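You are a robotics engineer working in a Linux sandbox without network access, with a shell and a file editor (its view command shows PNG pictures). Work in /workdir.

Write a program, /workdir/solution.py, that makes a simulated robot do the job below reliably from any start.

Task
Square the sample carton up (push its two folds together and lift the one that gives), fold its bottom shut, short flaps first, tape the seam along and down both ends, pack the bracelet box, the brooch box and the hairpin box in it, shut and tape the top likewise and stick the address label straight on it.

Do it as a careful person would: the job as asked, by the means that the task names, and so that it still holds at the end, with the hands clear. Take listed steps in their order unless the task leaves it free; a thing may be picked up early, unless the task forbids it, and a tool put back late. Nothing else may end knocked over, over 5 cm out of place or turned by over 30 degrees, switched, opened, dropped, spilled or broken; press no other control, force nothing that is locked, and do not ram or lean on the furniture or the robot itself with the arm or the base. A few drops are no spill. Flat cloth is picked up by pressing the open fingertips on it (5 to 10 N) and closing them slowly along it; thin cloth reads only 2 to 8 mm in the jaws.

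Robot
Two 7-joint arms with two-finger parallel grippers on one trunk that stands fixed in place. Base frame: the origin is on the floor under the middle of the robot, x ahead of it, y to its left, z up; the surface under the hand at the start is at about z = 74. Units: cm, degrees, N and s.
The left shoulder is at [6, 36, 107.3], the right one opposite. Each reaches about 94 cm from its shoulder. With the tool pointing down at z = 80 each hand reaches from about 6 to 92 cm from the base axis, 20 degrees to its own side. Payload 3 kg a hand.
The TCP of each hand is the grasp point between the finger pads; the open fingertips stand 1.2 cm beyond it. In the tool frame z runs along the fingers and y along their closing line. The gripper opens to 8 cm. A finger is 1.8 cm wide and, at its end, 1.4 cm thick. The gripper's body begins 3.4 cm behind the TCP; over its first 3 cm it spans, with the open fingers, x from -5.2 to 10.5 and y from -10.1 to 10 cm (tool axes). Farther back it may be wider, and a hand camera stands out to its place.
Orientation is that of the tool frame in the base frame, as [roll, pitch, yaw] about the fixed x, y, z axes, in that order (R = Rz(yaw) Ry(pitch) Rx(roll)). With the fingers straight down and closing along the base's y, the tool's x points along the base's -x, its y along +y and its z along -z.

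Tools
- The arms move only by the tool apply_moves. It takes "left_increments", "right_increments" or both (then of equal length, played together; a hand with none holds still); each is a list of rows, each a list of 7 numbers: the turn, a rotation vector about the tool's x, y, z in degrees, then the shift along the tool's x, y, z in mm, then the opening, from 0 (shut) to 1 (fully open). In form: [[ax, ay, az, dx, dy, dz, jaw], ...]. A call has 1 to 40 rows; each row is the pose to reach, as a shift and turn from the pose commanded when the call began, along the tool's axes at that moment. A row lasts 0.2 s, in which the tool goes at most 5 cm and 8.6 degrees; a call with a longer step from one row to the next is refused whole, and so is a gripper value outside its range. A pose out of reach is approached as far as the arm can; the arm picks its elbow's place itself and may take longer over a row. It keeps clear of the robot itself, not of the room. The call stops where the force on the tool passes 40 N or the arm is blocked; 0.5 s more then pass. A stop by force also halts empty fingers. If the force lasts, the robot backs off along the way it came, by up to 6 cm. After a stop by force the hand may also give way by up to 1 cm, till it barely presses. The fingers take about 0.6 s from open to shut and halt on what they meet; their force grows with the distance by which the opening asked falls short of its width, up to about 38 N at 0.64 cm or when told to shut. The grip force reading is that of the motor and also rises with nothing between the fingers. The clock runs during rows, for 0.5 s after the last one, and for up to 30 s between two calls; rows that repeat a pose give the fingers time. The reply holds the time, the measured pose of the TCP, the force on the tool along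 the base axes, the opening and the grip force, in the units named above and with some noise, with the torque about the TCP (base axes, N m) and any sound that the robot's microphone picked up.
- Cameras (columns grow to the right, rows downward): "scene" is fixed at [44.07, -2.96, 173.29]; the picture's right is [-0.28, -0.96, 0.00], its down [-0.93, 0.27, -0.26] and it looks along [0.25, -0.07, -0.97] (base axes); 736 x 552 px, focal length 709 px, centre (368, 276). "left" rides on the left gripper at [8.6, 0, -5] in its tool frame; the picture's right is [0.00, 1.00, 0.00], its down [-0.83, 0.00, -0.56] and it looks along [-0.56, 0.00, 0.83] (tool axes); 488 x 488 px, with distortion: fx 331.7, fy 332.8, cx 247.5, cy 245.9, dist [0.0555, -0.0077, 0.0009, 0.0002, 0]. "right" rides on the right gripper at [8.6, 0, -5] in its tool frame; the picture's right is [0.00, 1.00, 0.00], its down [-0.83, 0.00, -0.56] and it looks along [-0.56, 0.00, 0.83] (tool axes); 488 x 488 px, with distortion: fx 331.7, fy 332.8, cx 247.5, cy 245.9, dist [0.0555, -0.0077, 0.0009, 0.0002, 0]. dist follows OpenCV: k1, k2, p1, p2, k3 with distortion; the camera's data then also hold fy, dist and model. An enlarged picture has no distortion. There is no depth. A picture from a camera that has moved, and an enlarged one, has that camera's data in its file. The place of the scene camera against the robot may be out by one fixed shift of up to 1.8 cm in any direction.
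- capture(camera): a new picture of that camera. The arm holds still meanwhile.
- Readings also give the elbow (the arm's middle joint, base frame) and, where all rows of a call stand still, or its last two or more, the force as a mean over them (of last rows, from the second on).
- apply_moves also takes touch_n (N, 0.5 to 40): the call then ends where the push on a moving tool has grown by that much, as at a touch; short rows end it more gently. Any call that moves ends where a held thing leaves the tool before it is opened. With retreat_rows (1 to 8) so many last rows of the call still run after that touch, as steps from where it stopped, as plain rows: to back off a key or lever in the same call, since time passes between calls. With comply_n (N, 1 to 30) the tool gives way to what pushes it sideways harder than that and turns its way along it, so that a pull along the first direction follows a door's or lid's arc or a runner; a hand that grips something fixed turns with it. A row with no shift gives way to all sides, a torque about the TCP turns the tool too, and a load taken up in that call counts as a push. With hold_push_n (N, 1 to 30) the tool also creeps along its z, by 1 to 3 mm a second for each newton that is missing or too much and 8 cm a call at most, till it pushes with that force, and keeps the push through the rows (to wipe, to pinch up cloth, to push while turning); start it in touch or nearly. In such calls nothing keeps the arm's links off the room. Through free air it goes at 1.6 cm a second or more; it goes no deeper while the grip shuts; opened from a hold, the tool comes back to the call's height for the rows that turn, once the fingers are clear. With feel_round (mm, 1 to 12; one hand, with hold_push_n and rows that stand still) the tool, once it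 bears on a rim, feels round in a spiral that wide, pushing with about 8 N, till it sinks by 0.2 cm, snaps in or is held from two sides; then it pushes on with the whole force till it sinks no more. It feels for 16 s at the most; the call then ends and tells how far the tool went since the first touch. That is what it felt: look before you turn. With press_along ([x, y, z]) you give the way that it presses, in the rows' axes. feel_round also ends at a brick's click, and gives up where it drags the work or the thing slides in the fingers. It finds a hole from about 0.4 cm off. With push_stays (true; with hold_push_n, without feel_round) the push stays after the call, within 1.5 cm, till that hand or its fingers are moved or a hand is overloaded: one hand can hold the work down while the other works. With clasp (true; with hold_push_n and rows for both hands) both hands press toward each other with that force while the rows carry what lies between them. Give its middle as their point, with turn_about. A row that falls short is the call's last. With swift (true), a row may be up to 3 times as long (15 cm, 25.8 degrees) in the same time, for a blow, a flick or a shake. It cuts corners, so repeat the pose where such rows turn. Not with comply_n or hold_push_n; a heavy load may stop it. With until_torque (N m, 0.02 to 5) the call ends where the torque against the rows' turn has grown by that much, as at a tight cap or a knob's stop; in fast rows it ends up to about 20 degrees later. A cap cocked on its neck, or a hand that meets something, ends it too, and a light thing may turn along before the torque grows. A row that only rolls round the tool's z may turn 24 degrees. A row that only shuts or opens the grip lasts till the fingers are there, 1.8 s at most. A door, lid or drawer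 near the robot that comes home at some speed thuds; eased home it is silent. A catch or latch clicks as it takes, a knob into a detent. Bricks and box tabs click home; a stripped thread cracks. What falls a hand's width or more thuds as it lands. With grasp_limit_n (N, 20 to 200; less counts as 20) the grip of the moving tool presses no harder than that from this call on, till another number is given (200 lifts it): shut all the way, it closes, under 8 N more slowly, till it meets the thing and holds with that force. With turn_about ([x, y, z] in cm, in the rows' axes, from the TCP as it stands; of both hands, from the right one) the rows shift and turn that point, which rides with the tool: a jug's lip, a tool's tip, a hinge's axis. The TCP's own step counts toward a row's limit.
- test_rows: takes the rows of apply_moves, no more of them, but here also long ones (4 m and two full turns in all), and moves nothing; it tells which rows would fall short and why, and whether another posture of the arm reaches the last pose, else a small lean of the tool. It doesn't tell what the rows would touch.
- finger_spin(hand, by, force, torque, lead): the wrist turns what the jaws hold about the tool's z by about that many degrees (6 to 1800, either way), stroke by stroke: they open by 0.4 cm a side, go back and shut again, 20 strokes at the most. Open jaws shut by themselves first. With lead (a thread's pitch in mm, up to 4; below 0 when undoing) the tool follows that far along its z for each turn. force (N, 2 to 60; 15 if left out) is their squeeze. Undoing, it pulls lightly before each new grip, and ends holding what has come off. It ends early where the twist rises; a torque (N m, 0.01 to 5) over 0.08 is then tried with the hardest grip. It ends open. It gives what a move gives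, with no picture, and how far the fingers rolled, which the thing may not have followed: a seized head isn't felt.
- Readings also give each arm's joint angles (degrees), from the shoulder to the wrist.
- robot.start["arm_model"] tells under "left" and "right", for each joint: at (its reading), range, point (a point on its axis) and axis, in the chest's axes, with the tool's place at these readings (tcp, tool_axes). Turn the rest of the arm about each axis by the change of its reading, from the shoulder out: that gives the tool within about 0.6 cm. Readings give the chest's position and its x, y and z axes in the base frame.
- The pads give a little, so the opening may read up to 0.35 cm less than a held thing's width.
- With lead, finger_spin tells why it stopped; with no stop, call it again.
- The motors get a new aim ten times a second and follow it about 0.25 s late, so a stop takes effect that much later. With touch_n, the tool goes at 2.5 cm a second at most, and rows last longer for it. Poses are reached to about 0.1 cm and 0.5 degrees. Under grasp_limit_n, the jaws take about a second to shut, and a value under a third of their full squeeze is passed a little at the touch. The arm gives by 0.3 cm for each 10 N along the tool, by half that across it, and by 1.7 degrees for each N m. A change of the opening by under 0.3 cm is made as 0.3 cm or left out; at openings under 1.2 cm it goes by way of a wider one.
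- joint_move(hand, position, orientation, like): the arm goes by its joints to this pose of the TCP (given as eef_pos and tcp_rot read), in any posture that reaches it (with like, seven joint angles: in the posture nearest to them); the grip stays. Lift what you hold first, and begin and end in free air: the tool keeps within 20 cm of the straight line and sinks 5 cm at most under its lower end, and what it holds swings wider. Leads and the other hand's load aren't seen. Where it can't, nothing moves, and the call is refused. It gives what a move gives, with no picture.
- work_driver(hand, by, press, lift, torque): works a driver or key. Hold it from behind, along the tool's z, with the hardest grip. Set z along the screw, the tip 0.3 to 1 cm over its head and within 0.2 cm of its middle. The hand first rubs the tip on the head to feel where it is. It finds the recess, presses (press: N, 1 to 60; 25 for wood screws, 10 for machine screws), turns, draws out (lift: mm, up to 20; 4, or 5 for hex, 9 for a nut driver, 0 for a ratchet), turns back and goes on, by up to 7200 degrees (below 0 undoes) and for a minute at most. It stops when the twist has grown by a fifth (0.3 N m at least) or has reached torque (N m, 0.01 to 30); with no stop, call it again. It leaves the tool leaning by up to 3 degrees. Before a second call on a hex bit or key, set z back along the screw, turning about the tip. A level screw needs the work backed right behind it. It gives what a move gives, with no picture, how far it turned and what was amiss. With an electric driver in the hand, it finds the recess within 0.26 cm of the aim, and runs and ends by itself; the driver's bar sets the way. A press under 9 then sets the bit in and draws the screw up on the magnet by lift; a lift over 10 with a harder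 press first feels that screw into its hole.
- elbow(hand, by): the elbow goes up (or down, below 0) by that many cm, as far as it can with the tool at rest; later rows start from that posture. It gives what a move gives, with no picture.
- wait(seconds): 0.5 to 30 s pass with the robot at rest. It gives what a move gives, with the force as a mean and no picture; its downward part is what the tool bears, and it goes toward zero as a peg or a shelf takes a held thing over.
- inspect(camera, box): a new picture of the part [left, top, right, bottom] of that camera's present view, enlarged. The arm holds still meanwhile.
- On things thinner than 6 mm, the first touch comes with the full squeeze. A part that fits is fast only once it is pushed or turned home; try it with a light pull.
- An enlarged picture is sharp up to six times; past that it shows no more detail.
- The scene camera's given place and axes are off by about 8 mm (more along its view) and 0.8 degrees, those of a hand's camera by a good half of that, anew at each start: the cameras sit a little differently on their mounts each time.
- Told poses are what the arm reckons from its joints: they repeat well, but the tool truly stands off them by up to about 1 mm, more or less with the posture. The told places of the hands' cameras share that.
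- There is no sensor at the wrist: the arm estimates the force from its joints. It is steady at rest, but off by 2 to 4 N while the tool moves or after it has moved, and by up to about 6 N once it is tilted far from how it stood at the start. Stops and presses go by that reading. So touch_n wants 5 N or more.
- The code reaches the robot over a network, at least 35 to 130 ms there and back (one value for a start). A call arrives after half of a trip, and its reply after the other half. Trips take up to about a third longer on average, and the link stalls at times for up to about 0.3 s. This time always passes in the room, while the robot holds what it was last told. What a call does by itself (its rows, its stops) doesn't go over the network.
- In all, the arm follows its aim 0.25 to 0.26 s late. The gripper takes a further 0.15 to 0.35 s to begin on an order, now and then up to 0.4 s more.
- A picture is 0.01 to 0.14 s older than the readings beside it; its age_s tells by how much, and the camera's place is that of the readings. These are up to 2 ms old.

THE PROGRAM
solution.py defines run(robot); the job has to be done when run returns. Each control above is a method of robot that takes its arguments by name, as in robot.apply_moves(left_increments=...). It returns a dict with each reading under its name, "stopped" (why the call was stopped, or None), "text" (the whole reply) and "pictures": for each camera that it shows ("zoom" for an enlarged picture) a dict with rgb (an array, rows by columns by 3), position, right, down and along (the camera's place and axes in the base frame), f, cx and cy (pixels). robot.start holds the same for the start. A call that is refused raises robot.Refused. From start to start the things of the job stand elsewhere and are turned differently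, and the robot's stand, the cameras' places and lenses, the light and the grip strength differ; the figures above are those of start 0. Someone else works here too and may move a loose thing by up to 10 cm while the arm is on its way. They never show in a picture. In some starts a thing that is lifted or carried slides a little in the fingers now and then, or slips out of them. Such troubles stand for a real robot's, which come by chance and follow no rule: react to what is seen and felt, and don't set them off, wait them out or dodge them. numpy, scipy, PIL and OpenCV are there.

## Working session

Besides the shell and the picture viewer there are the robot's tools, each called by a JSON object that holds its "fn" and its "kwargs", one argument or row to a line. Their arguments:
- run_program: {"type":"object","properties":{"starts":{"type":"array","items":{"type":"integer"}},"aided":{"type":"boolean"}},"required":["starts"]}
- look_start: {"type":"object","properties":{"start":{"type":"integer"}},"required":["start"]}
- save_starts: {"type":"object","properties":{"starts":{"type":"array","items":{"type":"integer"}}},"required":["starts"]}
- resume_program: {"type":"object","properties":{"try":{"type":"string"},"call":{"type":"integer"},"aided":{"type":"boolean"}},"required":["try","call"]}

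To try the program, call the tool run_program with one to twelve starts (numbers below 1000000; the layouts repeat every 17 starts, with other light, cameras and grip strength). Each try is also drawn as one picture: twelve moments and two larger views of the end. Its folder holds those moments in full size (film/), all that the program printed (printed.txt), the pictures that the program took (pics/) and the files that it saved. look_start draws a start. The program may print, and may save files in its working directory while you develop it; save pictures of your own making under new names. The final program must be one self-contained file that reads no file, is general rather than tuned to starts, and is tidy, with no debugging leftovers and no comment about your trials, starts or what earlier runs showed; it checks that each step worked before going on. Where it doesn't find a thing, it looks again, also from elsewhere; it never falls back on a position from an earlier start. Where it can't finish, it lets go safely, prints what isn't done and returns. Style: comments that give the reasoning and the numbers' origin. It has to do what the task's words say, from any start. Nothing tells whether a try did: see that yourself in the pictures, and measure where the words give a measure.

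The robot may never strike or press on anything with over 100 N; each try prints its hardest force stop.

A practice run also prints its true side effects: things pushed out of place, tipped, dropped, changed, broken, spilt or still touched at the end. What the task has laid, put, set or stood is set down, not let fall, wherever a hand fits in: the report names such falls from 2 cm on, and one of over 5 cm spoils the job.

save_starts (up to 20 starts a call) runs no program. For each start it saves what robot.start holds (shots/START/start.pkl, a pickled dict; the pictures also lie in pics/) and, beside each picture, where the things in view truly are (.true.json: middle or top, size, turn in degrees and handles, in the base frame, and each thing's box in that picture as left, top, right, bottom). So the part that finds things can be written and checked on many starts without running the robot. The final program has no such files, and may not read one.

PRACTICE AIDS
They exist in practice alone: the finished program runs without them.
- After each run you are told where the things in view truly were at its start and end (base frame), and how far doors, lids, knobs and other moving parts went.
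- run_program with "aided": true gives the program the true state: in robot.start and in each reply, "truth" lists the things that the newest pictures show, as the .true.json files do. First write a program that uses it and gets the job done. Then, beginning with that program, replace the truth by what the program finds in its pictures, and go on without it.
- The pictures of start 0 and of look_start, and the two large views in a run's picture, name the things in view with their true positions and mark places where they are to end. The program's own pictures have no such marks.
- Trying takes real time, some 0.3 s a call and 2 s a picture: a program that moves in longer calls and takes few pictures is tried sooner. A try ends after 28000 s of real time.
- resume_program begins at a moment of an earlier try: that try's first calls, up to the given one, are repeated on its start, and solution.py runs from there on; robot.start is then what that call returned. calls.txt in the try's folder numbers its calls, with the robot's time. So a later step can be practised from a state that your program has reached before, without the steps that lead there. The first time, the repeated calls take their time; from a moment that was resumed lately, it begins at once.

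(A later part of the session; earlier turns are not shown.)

```bash
cd /workdir && ls && ls runs | tail -20
```

```text
__pycache__
base.py
kin.py
pics
pipe.py
runs
shots
solution.py
start0
tools
view
040_start4
041_start4
042_start4
043_start4
044_start4
045_start4
046_start4
047_start4
048_start4
049_start4
050_start4
051_start4
052_start4
053_start4
054_start4
055_start4
056_start4
057_start4
058_start4
059_start4
```

```bash
cd /workdir && cat base.py && cat pipe.py
```

```text
import math, time, builtins
def print(*a):
    with open('log.txt','a') as f: builtins.print(*a, file=f)
import numpy as np
import cv2
from scipy.spatial.transform import Rotation as Rot
np.set_printoptions(precision=2, suppress=True, linewidth=150)
def V(*a): return np.array(a, float)
def unit(v):
    v = np.asarray(v, float); return v / np.linalg.norm(v)
X, Y, Z = np.eye(3)
def rot(axis, deg): return Rot.from_rotvec(unit(axis) * math.radians(deg)).as_matrix()
def frame(z, y):
    z = unit(z); y = unit(np.asarray(y, float) - z * np.dot(y, z))
    return np.column_stack([np.cross(y, z), y, z])
def frame_zx(z, x):
    z = unit(z); x = unit(np.asarray(x, float) - z * np.dot(x, z))
    return np.column_stack([x, np.cross(z, x), z])
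DOWN = frame(-Z, Y)
def down(yaw): return rot(Z, yaw) @ DOWN
def rotvec(R): return np.degrees(Rot.from_matrix(R).as_rotvec())
def ang(Ra, Rb): return float(np.linalg.norm(rotvec(Ra.T @ Rb)))
def heading(deg): return V(math.cos(math.radians(deg)), math.sin(math.radians(deg)), 0)
def fmt(v, n=1): return '[' + ' '.join(f'{x:.{n}f}' for x in v) + ']'
HANDS = ('left', 'right')
CAM_AT = V(8.6, 0, -5); CAM_ALONG = unit([-0.56, 0, 0.83])
class Bot:
    def __init__(s, robot):
        s.r = robot; s.last = robot.start; s.cmd = {}; s.jaw = {}; s.truth = {}; s.n = 0; s.verbose = True
        s.take(robot.start)
        for h in HANDS:
            s.cmd[h] = s.pose(h); s.jaw[h] = min(1, s.last[h + '_gripper_width'] / 8)
    def take(s, rep):
        if 'left_eef_pos' in rep: s.last = rep
        tr = rep.get('truth')
        if tr:
            for t in tr: s.truth[t['name'].replace('sample carton ', '')] = t
            s.seen = [t['name'].replace('sample carton ', '') for t in tr]
        return rep
    def call(s, name, **kw):
        s.n += 1
        return s.take(getattr(s.r, name)(**kw))
    def pose(s, h):
        return V(*s.last[h + '_eef_pos']), Rot.from_euler('xyz', s.last[h + '_tcp_rot'], degrees=True).as_matrix()
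    def force(s, h): return V(*s.last[h + '_ft_force'])
    def width(s, h): return s.last[h + '_gripper_width']
    def joints(s, h): return V(*s.last[h + '_joint angles'])
    def status(s, h):
        p, R = s.pose(h)
        return f"{h[0].upper()} {fmt(p)} e{np.linalg.norm(p - s.cmd[h][0]):.1f}/{ang(R, s.cmd[h][1]):.0f} F{fmt(s.force(h),0)} w{s.width(h):.1f}/{s.last[h + '_grip_force']:.0f}"
    def move(s, left=None, right=None, step=3.0, turn=7.0, hold=0, **opts):
        """Waypoints (p, R, jaw), None = keep; both lists are played together."""
        ways = {h: (w if isinstance(w, list) else [w]) for h, w in (('left', left), ('right', right)) if w is not None}
        n = max(len(w) for w in ways.values())
        at = {h: (*s.cmd[h], s.jaw[h]) for h in ways}
        rows = {h: [] for h in ways}
        for i in range(n):
            to = {}
            for h, w in ways.items():
                g = tuple(w[min(i, len(w) - 1)]) + (None,) * 3
                to[h] = tuple(a if b is None else b for a, b in zip(at[h], g))
            k = max(1, *[math.ceil(max(np.linalg.norm(to[h][0] - at[h][0]) / step, ang(at[h][1], to[h][1]) / turn) - 1e-6) for h in ways])
            for h in ways:
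                rv = Rot.from_matrix(at[h][1].T @ to[h][1]).as_rotvec()
                for j in range(1, k + 1):
                    t = j / k
                    rows[h].append((at[h][0] + t * (to[h][0] - at[h][0]), at[h][1] @ Rot.from_rotvec(rv * t).as_matrix(), at[h][2] + t * (to[h][2] - at[h][2])))
            at = to
        for h in ways: rows[h] += [rows[h][-1]] * hold
        total = len(next(iter(rows.values())))
        for a in range(0, total, 40):
            kw = {}
            for h in ways:
                p0, R0 = s.cmd[h]
                kw[h + '_increments'] = [[*map(float, rotvec(R0.T @ R)), *map(float, 10 * R0.T @ (p - p0)), float(min(1, max(0, j)))] for p, R, j in rows[h][a:a + 40]]
            rep = s.call('apply_moves', **kw, **opts)
            for h in ways:
                p, R, j = rows[h][a:a + 40][-1]
                s.cmd[h] = (p, R); s.jaw[h] = j
            if s.verbose:
                print(f"#{s.n} t{rep['clock']}", *[s.status(h) for h in ways], (rep['stopped'] or '')[11:90], *[l[:150] for l in rep['text'].split('\n') if not l.startswith(('left_', 'right_', 'clock', 'chest', 'left joints', 'right joints','stop'))])
            if rep['stopped'] or 'hold_push_n' in opts or 'comply_n' in opts:
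                for h in ways: s.cmd[h] = s.pose(h)
                if rep['stopped']: break
            for h in ways:
                if np.linalg.norm(s.pose(h)[0] - s.cmd[h][0]) > 1.5 or ang(s.pose(h)[1], s.cmd[h][1]) > 6:
                    print('   SHORT', h, s.joints(h)); s.cmd[h] = s.pose(h); rep['stopped'] = 'short'
            if rep['stopped']: break
        return rep
    def go(s, h, p=None, R=None, jaw=None, **kw):
        return s.move(**{h: (None if p is None else np.asarray(p, float), R, jaw)}, **kw)
    def by(s, h, d, **kw): return s.go(h, s.cmd[h][0] + np.asarray(d, float), **kw)
    def grip(s, h, jaw, **kw):
        s.jaw[h] = jaw
        return s.go(h, jaw=jaw, **kw)
    def jmove(s, h, p, R, like=None):
        kw = {} if like is None else {'like': [float(x) for x in like]}
        rep = s.call('joint_move', hand=h, position=[float(x) for x in p], orientation=[float(x) for x in Rot.from_matrix(R).as_euler('xyz', degrees=True)], **kw)
        s.cmd[h] = (np.asarray(p, float), R)
        if s.verbose: print(f"#{s.n} t{rep['clock']} J", s.status(h), s.joints(h), rep['stopped'] or '')
        if rep['stopped']: s.cmd[h] = s.pose(h)
        return rep
    def cap(s, cam='scene'):
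        return s.call('capture', camera=cam)['pictures'][cam]
    def zoom(s, cam, box):
        return s.call('inspect', camera=cam, box=[int(x) for x in box])['pictures']['zoom']
    def zoom_at(s, cam, pic, p, half):
        u, v = project(pic, p); H, W = pic['rgb'].shape[:2]
        hh = half * H / W
        u = min(max(u, half), W - half); v = min(max(v, hh), H - hh)
        return s.zoom(cam, [u - half, v - hh, u + half, v + hh])
def view_pose(target, d, dist, y):
    """Tool pose whose camera looks along d at target from dist; y = picture's right."""
    C = frame(d, y); Ct = frame(CAM_ALONG, Y)
    R = C @ Ct.T
    return np.asarray(target, float) - unit(d) * dist - R @ CAM_AT, R
def project(pic, P):
    d = np.asarray(P, float) - V(*pic['position'])
    z = d @ V(*pic['along']); x = d @ V(*pic['right']) / z; y = d @ V(*pic['down']) / z
    if pic.get('dist') is not None:
        k1, k2, p1, p2, k3 = pic['dist']; r2 = x * x + y * y; k = 1 + r2 * (k1 + r2 * (k2 + r2 * k3))
        x, y = x * k + 2 * p1 * x * y + p2 * (r2 + 2 * x * x), y * k + p1 * (r2 + 2 * y * y) + 2 * p2 * x * y
    return np.stack([pic['cx'] + pic['f'] * x, pic['cy'] + pic.get('fy', pic['f']) * y], -1)
def ray(pic, uv):
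    uv = np.asarray(uv, float)
    x = (uv[..., 0] - pic['cx']) / pic['f']; y = (uv[..., 1] - pic['cy']) / pic.get('fy', pic['f'])
    if pic.get('dist') is not None:
        k1, k2, p1, p2, k3 = pic['dist']; x0, y0 = x, y
        for _ in range(6):
            r2 = x * x + y * y; k = 1 + r2 * (k1 + r2 * (k2 + r2 * k3))
            x, y = (x0 - 2 * p1 * x * y - p2 * (r2 + 2 * x * x)) / k, (y0 - p1 * (r2 + 2 * y * y) - 2 * p2 * x * y) / k
    return x[..., None] * V(*pic['right']) + y[..., None] * V(*pic['down']) + V(*pic['along'])
def on_plane(pic, uv, z, n=Z):
    r = ray(pic, uv); c = V(*pic['position'])
    return c + r * ((z - c @ n) / (r @ n))[..., None]
def tr(b, cam='scene', skip=('bw','rw')):
    if cam: b.cap(cam)
    T = b.truth; out = []
    c = T.get('sample carton')
    if c and 'sample carton' in b.seen: out.append(f"C{c['centre']} y{c['yaw']} t{c['tilt']}")
    if 'inside' in b.seen: out.append(f"in{T['inside'].get('top')} {T['inside'].get('yaw')}")
    for n in sorted(b.seen):
        if 'now' in T[n] and ''.join(w[0] for w in n.split()[:2]) not in skip and not ('bottom' in n and abs(T[n]['now']-90)<0.6): out.append(''.join(w[0] for w in n.split()[:2]) + f"={T[n]['now']:.0f}")
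    print('   T', *out)
def lean(d, a): return unit(np.asarray(d) * math.sin(math.radians(a)) - Z * math.cos(math.radians(a)))
def hinge(b, name):
    """truth: hinge point, axis, inward normal (upright flaps only)."""
    f = b.truth[name]; a = unit(V(*f['axis']) * [1, 1, 0])
    m = np.cross(a, Z); P = V(*f['pivot'])
    return P, a, m, f['now']
ROLLER=V(23.2,-3.2,0)
def grip_T(s,gu=3.5,gw=0.45):
    zt=V(math.sin(math.radians(s)),0,-math.cos(math.radians(s))); xt=V(math.cos(math.radians(s)),0,math.sin(math.radians(s)))
    return V(gu,0,gw), frame_zx(zt,xt)
def gun_pose(roller,t,L,grip):
    w=np.cross(Z,t); G=rot(w,L)@np.column_stack([-Z,-t,w])
    return roller+G@(grip[0]-ROLLER), G@grip[1]
from base import *
TABLE=74.0
def split(h,R):
    """tilt (rotation vector) and yaw of a tool frame, yaw unwrapped into the wrist's range"""
    z=R[:,2]; ax=np.cross(-Z,z); s=np.linalg.norm(ax)
    tilt=ax/s*math.atan2(s,-z[2]) if s>1e-9 else np.zeros(3)
    x=Rot.from_rotvec(-tilt).as_matrix()@R[:,0]
    yaw=math.degrees(math.atan2(-x[1],-x[0]))
    lo=-265 if h=='left' else -95
    return tilt,(yaw-lo)%360+lo
def arcs(h,p0,R0,p1,R1):
    (t0,y0),(t1,y1)=split(h,R0),split(h,R1)
    n=max(1,math.ceil((abs(y1-y0)+math.degrees(np.linalg.norm(t1-t0)))/30))
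    return [(p0+(p1-p0)*k/n,Rot.from_rotvec(t0+(t1-t0)*k/n).as_matrix()@down(y0+(y1-y0)*k/n)) for k in range(1,n+1)]
def fly(b,high,**goals):
    ways={}
    for h,(p,R,*j) in goals.items():
        p0,R0=b.cmd[h]; p=np.asarray(p,float)
        a=V(p0[0],p0[1],max(p0[2],high)); e=V(p[0],p[1],max(p[2],high))
        mid=arcs(h,a,R0,e,R)
        ways[h]=[(a,R0),mid,(p,R),j[0] if j else None]
    n=max(len(w[1]) for w in ways.values())
    out={h:[w[0]]+[(*q,w[3]) for q in w[1]+[w[1][-1]]*(n-len(w[1]))]+[w[2]] for h,w in ways.items()}
    return b.move(**out,step=4.5,turn=8)
class Stop(Exception): pass
def ok(rep):
    if rep['stopped']: raise Stop(rep['stopped'])
    return rep
def hd(v): return math.degrees(math.atan2(v[1],v[0]))
def flat(v): return V(v[0],v[1],0)
PARK={'left':V(45,30,104),'right':V(45,-45,104)}
def park(b,*hs,high=104):
    ok(fly(b,high,**{h:(PARK[h],DOWN) for h in hs}))
def home(b,h):
    b.jmove(h,PARK[h],DOWN,like=[0,0,0,135,0,50,0])
def see_flat(b):
    tr(b); c=b.truth['sample carton']; h=heading(c['yaw'])
    return flat(c['centre'])+7.5*h,h
FLAT=V(57,-18,0)
def drag(b):
    for k in range(3):
        F,h=see_flat(b)
        if np.linalg.norm(F-FLAT)<2 and abs(hd(h)+90)<5: return F,h
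        ok(fly(b,84,right=(F+3*h+78*Z,down(hd(h)+90),1)))
        b.by('right',-3*Z,touch_n=6,step=0.5)
        z=b.cmd['right'][0][2]-0.25
        b.go('right',V(*b.cmd['right'][0][:2],z))
        ok(b.go('right',FLAT-3*Y+z*Z,down(0),step=1,turn=2))
        park(b,'right',high=84)
    return see_flat(b)
def squeeze(b,F,h):
    e=np.cross(Z,h); R=frame(-Z,e)
    Rl=R if R[:,0]@h<0 else frame(-Z,-e)
    ok(fly(b,90,left=(F-21.3*h+79*Z,Rl,0.6),right=(F+21.3*h+80*Z,Rl,0.6)))
    ok(b.move(left=(F-21.3*h+75.25*Z,),right=(F+21.3*h+76*Z,),step=1))
    b.move(left=(F-18*h+75.25*Z,),right=(F+18*h+76*Z,),step=0.3,touch_n=8)
    mid=flat(b.pose('left')[0]+b.pose('right')[0])/2
    L=mid-18.5*h+TABLE*Z
    def right(th,sq,dz):
        t=math.radians(th); return (L+22*h+0.36*Z+15*(math.cos(t)*h+math.sin(t)*Z)+(0.8-sq+0.36*math.sin(t))*h+dz*Z,Rl)
    def left(th,sq,al):
        R=rot(np.cross(h,Z),al)@Rl; a=math.radians(al)
        return (L-(0.36*math.sin(math.radians(th))+0.8*math.cos(a)+0.9*math.sin(a)-sq)*h+(0.05+1.2*math.cos(a)+0.6*math.sin(a))*Z,R)
    tab=((2,.8,0,1.12),(6,.8,0,1.12),(14,.8,0,1.1),(22,.4,0,1.0),(35,0.25,5,0.7),(45,0.25,12,0.5),(55,0.25,20,0.3),(68,0.25,21,0.3))
    ok(b.move(right=right(2,.8,1.12),left=left(2,.8,0),step=0.3,hold=2))
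    ok(b.move(right=[right(th,sq,dz) for th,sq,al,dz in tab[1:]],left=[left(th,sq,al) for th,sq,al,dz in tab[1:]],step=0.6,turn=2,hold=2)); tr(b,None)
    ok(b.move(right=[right(th,-0.3,1.0) for th in (55,45,35,25)]+[right(20,-2,1.0)],step=0.7))
    ok(b.move(left=(b.cmd['left'][0]-2*h+10*Z,),right=(b.cmd['right'][0]+10*Z,)))
    return L,h
C=V(55,-10,0); AX=heading(-60); NX=np.cross(Z,AX)
def stand(b,L,h):
    e=np.cross(Z,h); ax=np.cross(e,Z)
    park(b,'right',high=95); tr(b)
    R0=down(hd(h)); tilt=lambda a: rot(ax,a)@R0
    edge=flat(L)+19*h-12.3*e
    ok(fly(b,95,left=(edge-2*e+80.4*Z,tilt(45),1)))
    ok(b.go('left',edge+3.3*e+80.4*Z,step=1)); tr(b,None)
    ok(b.move(left=[(edge+3.3*e+84*Z,tilt(55),0.5),(edge+3.0*e+87*Z,tilt(60),0.2)],step=1,turn=3)); tr(b,None)
    b.grip('left',0,hold=3); tr(b); b.cap('left')
    goal=C+7.68*NX-6*AX
    ok(b.move(left=[(edge+8*e+97*Z,tilt(30)),(goal+101*Z,down(hd(AX)))],step=2,turn=4)); tr(b,None)
    b.go('left',goal+94*Z,touch_n=5,step=0.5); tr(b,None); print(b.truth['back bottom flap'],b.truth['back wall'])
    b.grip('left',0.25,hold=2); ok(b.by('left',7*Z)); park(b,'left'); tr(b); print(b.truth['back bottom flap'],b.truth['back wall'])
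def push(m,le): return frame_zx(lean(m,le),-Z)
def square(b,c,a,th0):
    n=np.cross(Z,a); G=c+7.68*n+2*a
    R=frame_zx(lean(-a,25),Z)
    ok(fly(b,104,right=(G+102*Z+2*a,R,0.3))); ok(b.go('right',G+97.0*Z,step=1)); b.grip('right',0,hold=3); tr(b,None)
    H=c+7.5*n-11*a
    def wall(th,out=0):
        t=math.radians(th); d=-a*math.cos(t)-n*math.sin(t); m=a*math.sin(t)-n*math.cos(t)
        return (H+7.2*d-(1.8+out)*m+89*Z,push(m,60),1)
    ok(fly(b,106,left=wall(th0,3.5)))
    ok(b.move(left=[wall(th) for th in np.linspace(th0,70,5)],step=1,turn=3)); tr(b,None)
    ok(b.move(left=[wall(th) for th in (80,90,100,108)],step=1,turn=3)); tr(b,None)
    ok(b.move(left=[wall(th) for th in (100,90)],step=1,turn=3)); tr(b)
def short(b,hand,c,m,top,side=0*X):
    P=c-11*m+top*Z+side
    for o,dz,le in ((-1.8,-0.5,62),(-1.8,4,65),(0.8,3.6,65),(2.0,2.0,65),(2.0,0.6,55),(2.0,0.2,52),(1.8,-0.3,48)):
        ok(b.go(hand,P+o*m+dz*Z,push(m,le),1,step=0.7,turn=3)); tr(b,None)
def fence(b,hand,c,m,top):
    P=c-11*m+top*Z
    ok(b.move(**{hand:[(P+1.5*m+3.5*Z,push(m,50)),(P-3*m+3*Z,),(P-3*m-2*Z,),(P-1.8*m-2*Z,)]},step=1.5)); tr(b,None)
def crease_pose(c,m,n,top,inner,dz,gap=None,skew=12):
    """inner: how far in from the wall the inner finger's face stands"""
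    gap=gap or min(8,2*inner+0.6)
    x=rot(Z,skew if np.cross(-n,-m)[2]>0 else -skew)@(-n)
    return (c-11*m+(inner-gap/2)*m+(top+dz)*Z,frame_zx(lean(m,8),x),gap/8)
def crease(b,hand,c,m,n,top,gap=1.6):
    P=lambda inner,dz,g: crease_pose(c,m,n,top,inner,dz,g)
    ok(hop(b,top+15,**{hand:P(3.0,6,6)}))
    ok(b.move(**{hand:[P(3.0,1,5),P(2.4,-1,3.4),P(2.0,-2.2,3.0)]},step=0.7,hold=2)); tr(b,None)
    ok(b.move(**{hand:P(gap-0.5,-2.2,gap)},step=0.3,hold=4)); tr(b,None)
    ok(b.move(**{hand:[P(2.4,-2,3.6),P(2.6,2,4),P(1,8,4)]},step=0.7)); tr(b)
def vise(b,c,a,top,at=4,le=32):
    n=np.cross(Z,a)
    def P(m,o,dz): return (c+at*a-7.5*m+o*m+(top+dz)*Z,push(m,le),1)
    both=lambda o,dz: dict(right=P(n,o,dz),left=P(-n,o,dz))
    ok(hop(b,top+15,**both(-4,5.5))); tr(b)
    for o,dz in ((-1.8,5.5),(0.6,5.2),(2.4,4),(3.0,2.8),(3.0,1.7)):
        ok(b.move(**both(o,dz),step=0.7)); tr(b,None)
def hold_pose(c,a,top,off,dz,at=-9.6,le=55):
    return (c+at*a+off*np.cross(Z,a)+(top+dz)*Z,push(a,le),1)
def like(h,p,R):
    s=1 if h=='left' else -1
    az=hd(p-V(6,36*s,0)); yaw=split(h,R)[1]
    return [-s*az,15,0,120,0,50,s*(yaw-az)]
def hop(b,high,**goals):
    """up, across by the joints, down"""
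    ups={h:(V(*b.cmd[h][0][:2],high),None,g[2] if len(g)>2 else None) for h,g in goals.items() if b.cmd[h][0][2]<high-1}
    if ups: ok(b.move(**ups,step=4.5))
    for h,g in goals.items():
        p=V(g[0][0],g[0][1],max(high,g[0][2])); ok(b.jmove(h,p,g[1],like(h,p,g[1])))
    return b.move(**goals,step=4)
GRIP=grip_T(25.5,3.5,0)
def gt(b):
    for k in b.seen:
        if 'tape' in k: print('  ',{a:v for a,v in b.truth[k].items() if a!='box'})
def take_gun(b,g=None):
    g=g or b.truth['blue tape gun']; G=rot(Z,g['yaw']); H=V(*g['centre'][:2],76.6)-G@V(9.3,1.7,0)
    grip=grip_T(29); p,R=H+G@grip[0],G@grip[1]
    b.jmove('right',p+12*Z,R,like=[-67,45,38,120,-90,10,-150])
    b.go('right',p+1*Z,jaw=0.6); b.go('right',p-1*Z,touch_n=6,step=0.5)
    b.by('right',0.15*Z)
    b.grip('right',0,hold=4)
    b.by('right',12*Z,step=1.5); b.by('right',20*Z)
def gun_back(b,g,slant=23.4):
    G=rot(Z,g['yaw']); H=V(*g['centre'][:2],76.6)-G@V(9.3,1.7,0)
    grip=grip_T(slant,3.3,0); p,R=H+G@grip[0],G@grip[1]
    ok(b.jmove('right',p+22*Z,R,like=[-60,30,40,125,-40,10,-185]))
    ok(b.go('right',p+1.5*Z)); b.go('right',p-1*Z,touch_n=5,step=0.4)
    b.grip('right',0.6,hold=3); ok(b.by('right',20*Z))
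def flip(b,c,a,to,z0=83.0,sq=0.35):
    def tool(m,cc,roll,e,out=0):
        R=rot(np.cross(Z,m),e)@frame_zx(m,Z); k=0.9*np.sign(e)
        p=-(11.36-sq+out)*m+k*Z-R@V(k,0,1.2); T=rot(a,roll)
        return (cc+T@p,T@R,1)
    both=lambda *q: dict(left=tool(a,*q),right=tool(-a,*q))
    s=both(c+(z0+6)*Z,0,26,5)
    ok(b.jmove('right',*s['right'][:2],like=[9,46,-8,94,56,88,32])); ok(b.jmove('left',*s['left'][:2],like=[16,24,16,136,144,41,8]))
    ok(b.move(**both(c+z0*Z,0,26,2.5))); tr(b)
    ok(b.move(**both(c+z0*Z,0,26,0),step=0.5,hold=2)); tr(b,None)
    z1=TABLE+91.56-z0
    for q in ((c+(z0+4)*Z,0,20),(to+94*Z,0,0),(to+94*Z,60,0),(to+94*Z,120,0),(to+94*Z,180,0),(to+(z1+3)*Z,180,-40)):
        ok(b.move(**both(*q),step=2,turn=6)); tr(b); print(b.joints('left'),b.joints('right'))
    ok(b.move(**both(to+(z1-0.1)*Z,180,-40),step=0.7,hold=2)); tr(b,None)
    ok(b.move(**both(to+(z1-0.1)*Z,180,-40,3),step=0.7)); tr(b,None)
    ok(b.move(**both(to+(z1+15)*Z,180,-40,3))); tr(b)
def on_flap(c,m,top,half,th,r,face):
    """point on a flap hinged at c-half*m; th>0 folds toward m; face=+1 inner, -1 outer"""
    t=math.radians(th); d=m*math.sin(t)+Z*math.cos(t); nn=m*math.cos(t)-Z*math.sin(t)
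    return c-half*m+top*Z+r*d+face*0.18*nn
def tip_pose(point,R,x):
    return (point-R@V(x,0,1.2),R,1)
def spread(b,c,a,top):
    n=np.cross(Z,a)
    def P(m,th,r,le,inn=0,up=0):
        R=frame_zx(lean(m,le),-m)
        return tip_pose(on_flap(c,m,top,7.5,th,r,1)+inn*m+up*Z,R,0.9)
    both=lambda *q: dict(right=P(n,*q),left=P(-n,*q))
    ok(hop(b,104,**both(0,5.5,25,2,4))); ok(b.move(**both(0,5.5,25,2)))
    for th,le in ((0,25),(-20,25),(-40,25),(-60,15),(-80,8),(-100,0),(-115,0),(-130,0)):
        ok(b.move(**both(th,5.5,le),step=0.8,hold=2)); tr(b,None)
    ok(b.move(**both(-60,5.5,0,0,4))); tr(b)
def take_box(b,h,name,u,th,inset=1.3,deep=1.2):
    """u: from the gripped end to the far end"""
    t=b.truth[name]; w,l,ht=t['size']
    R=frame_zx(lean(u,th),u); p=flat(t['centre'])-(l/2-inset)*u+(TABLE+ht+1.2-deep)*Z
    ok(hop(b,100,**{h:(p+4*Z,R,min(1,(w+2.4)/8))})); ok(b.go(h,p,step=1.5))
    b.grip(h,0,hold=2,grasp_limit_n=20); ok(b.by(h,3*Z,step=1)); tr(b,None)
def put_box(b,h,p,u,w):
    R=frame_zx(-Z,u)
    ok(hop(b,100,**{h:(flat(p)+92*Z,R)})); tr(b,h)
    ok(b.go(h,p+2*Z,step=2)); b.go(h,p,step=0.5,hold=2); tr(b,None)
    b.grip(h,(w+0.5)/8,hold=4); ok(b.go(h,flat(p)+98*Z)); tr(b,h)
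    for k in b.seen:
        if 'box' in k: print(k,b.truth[k]['centre'],b.truth[k]['yaw'],b.truth[k]['tilt'])
def top_shorts(b,c,a,top=83.4):
    n=np.cross(Z,a)
    both=lambda inner,dz,gap=None,skew=12: dict(left=crease_pose(c,a,n,top,inner,dz,gap,skew),right=crease_pose(c,-a,n,top,inner,dz,gap,skew))
    s=both(-2.8,4.6,8)
    ok(hop(b,100,right=s['right'],left=s['left'])); tr(b,None)
    for q in ((-0.5,4.4,8),(1.4,3.8,8),(2.4,2.4,8),(2.4,1,8),(2.4,-2,8),(1.3,-2,None),(0.6,-2,None)):
        ok(b.move(**both(*q),step=0.8,hold=2 if q[2] else 6)); tr(b,None)
    ok(b.move(**both(2.0,-2,8),step=1,hold=5)); ok(b.move(**both(2.0,6,8),step=1,hold=3)); tr(b)
def long_pose(c,a,top,o,dz,le):
    n=np.cross(Z,a)
    def P(m): return tip_pose(c+(o-7.68)*m+(top+dz)*Z,push(m,le),-0.9)
    return dict(right=P(n),left=P(-n))
def raise_longs(b,c,a,top=83.8):
    both=lambda *q: long_pose(c,a,top,*q)
    ok(hop(b,100,**both(-9,4,22))); ok(b.move(**both(-9,0.2,22)))
    for q in ((-6.7,0.2,22),(-5.8,2.1,22),(-4.1,4.1,25),(-1.9,4.7,30),(0,4.7,32),(2.6,4.2,32)):
        ok(b.move(**both(*q),step=0.7)); tr(b,None)
    ok(b.move(**both(-4,7,32))); tr(b)
def close_longs(b,c,a,top=83.8):
    both=lambda *q: long_pose(c,a,top,*q)
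    ok(hop(b,top+16,**both(-4,6,32))); ok(b.move(**both(-3,4.7,32)))
    for q in ((0,4.7,32),(2,4.4,32),(3.8,3.3,32),(4.5,2.0,32),(4.5,0.1,32)):
        ok(b.move(**both(*q),step=0.7)); tr(b,None)
    ok(b.move(**both(1,8,32))); tr(b)

def fold_longs(b,c,a,top,th0,r=5.2):
    n=np.cross(Z,a)
    def P(m,th,out=0,up=0):
        le=float(np.interp(th,[-30,0,90],[20,25,38]))
        R=push(m,le)
        if th<-le: pt=on_flap(c,m,top,7.68,th,7.5,-1)+(7.5-r)*R[:,2]
        else: pt=on_flap(c,m,top,7.68,th,r,-1)
        return tip_pose(pt-out*m+up*Z,R,-0.9)
    both=lambda *q: dict(right=P(n,*q),left=P(-n,*q))
    ok(hop(b,top+16,**both(th0,2.5,3))); ok(b.move(**both(th0,2.5))); ok(b.move(**both(th0),step=0.7))
    for th in np.arange(th0+15,100,15):
        ok(b.move(**both(min(th,93)),step=0.7)); tr(b,None)
    ok(b.move(**both(60,3,6))); tr(b)

def hold_end(b,c,a,top):
    H=lambda z: (c-8*a+(top+1.2+z)*Z,frame_zx(lean(a,15),-a),0.6)
    ok(hop(b,top+15,left=H(7)))
    for z in (3,1,0,-0.7): b.go('left',*H(z),step=0.5); tr(b,None)
def tape(b,c,a,top,grip):
    t=-a; n=np.cross(Z,a)
    G=lambda s,z,L: gun_pose(c+s*t+(top+z)*Z,t,L,grip)
    print(b.joints('right')); ok(b.jmove('right',*b.cmd['right'],like=[-100,55,100,122,-65,52,-170])); ok(b.jmove('right',*G(-19,1,0),like=[-88,78,85,133,-135,18,52])); b.cap(); gt(b)
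    ok(b.go('right',*G(-15,-5,0))); print(b.joints('right'))
    for s in (-13,-12.6,-12.3,-12.0): ok(b.go('right',*G(s,-5,0),step=0.4,hold=2))
    ok(b.go('right',*G(-12.0,-0.5,0),step=0.5))
    ok(b.move(right=[G(-12,0.4,0),G(-11.6,1.0,0),G(-11,1.25,0),G(-10,1.1,0)],step=0.4))
    ok(b.go('right',*G(-2,1.1,0),step=0.7)); print(b.joints('right'))
    H=lambda z: (c+2*t+6.3*n+(top+1.5+z)*Z,push(-n,35),0.6)
    ok(b.by('left',6*Z)); tr(b,None); ok(b.go('left',c+16*t+14*n+(top+12)*Z))
    p,R,_=H(6); ok(b.jmove('left',p+3*n,R,like=[-20,60,50,80,20,90,-110]))
    ok(b.go('left',*H(1))); b.go('left',*H(-1.0),step=0.4,hold=2); tr(b,None); print(b.joints('left'))
    for q in ((3,1,20),(9,1,50)): ok(b.go('right',*G(*q),step=1,turn=3,hold=2))
    for q in ((11.5,1.0,55),(12.3,0.6,62),(12.3,-0.2,66),(11.6,-0.9,66),(11.2,-2,66),(11.1,-3,66),(11,-5,66)): ok(b.go('right',*G(*q),step=0.4,turn=2,hold=2))
    b.cap(); gt(b); print(b.joints('right'))
    for L,s in ((54,11.4),(46,11.5),(38,11.7)): ok(b.go('right',*G(s,-5,L),step=0.5,turn=2,hold=2))
    ok(b.go('right',*G(15,-5,35),step=0.5,hold=2)); ok(b.go('right',*G(18,3,30),step=1,hold=2))
    ok(b.by('left',8*Z+3*n)); ok(b.go('right',*G(0,12,0))); tr(b)

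def flap_pose(c,m,top,th,r=5.2,jaw=1,out=0,up=0):
    le=float(np.interp(th,[-30,0,90],[20,25,38])); R=push(m,le)
    if th<-le: pt=on_flap(c,m,top,7.68,th,7.5,-1)+(7.5-r)*R[:,2]
    else: pt=on_flap(c,m,top,7.68,th,r,-1)
    return (*tip_pose(pt-out*m+up*Z,R,float(np.interp(th+le,[70,110],[-0.9,0.9])))[:2],jaw)
def shut(b,c,a,top,th0=-15):
    n=np.cross(Z,a); c2=c+5.5*a
    both=lambda *q,**k: dict(right=flap_pose(c2,n,top,*q,jaw=0.8,r=4.8,**k),left=flap_pose(c2,-n,top,*q,jaw=0.8,r=4.8,**k))
    ok(hop(b,top+16,**both(th0,out=1.5,up=4))); ok(b.move(**both(th0,out=1.5))); print(b.joints('left'),b.joints('right'))
    ways=[both(th) for th in (*range(th0,90,15),90)]
    ok(b.move(left=[w['left'] for w in ways],right=[w['right'] for w in ways],step=0.8,hold=2)); tr(b,None)
    ok(b.move(**both(90,up=-0.45),step=0.3,hold=2)); b.call('wait',seconds=6)
    ok(b.move(left=[both(th)['left'] for th in (75,60,45,30,15)]+[both(15,up=6,out=1)['left']],step=1.5)); tr(b,None)
    def H(th,up=0):
        R=frame_zx(lean(a,20),-a); pt=on_flap(c-8*a,-n,top,7.68,th,6.0,-1)
        return (pt+up*Z-R@V(0.9,0,1.2)-1.7*n,R,3.4/8)
    ok(hop(b,top+16,left=H(10,3))); print(b.joints('left'))
    for th in (10,25,40,55,70,80,90): ok(b.go('left',*H(th),step=0.8)); tr(b,None)
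    ok(b.go('left',*H(90,-0.6),step=0.3,hold=2))
    ok(b.move(right=[both(90,up=1)['right'],both(90,up=8,out=5)['right']])); tr(b,None); park(b,'right')
```

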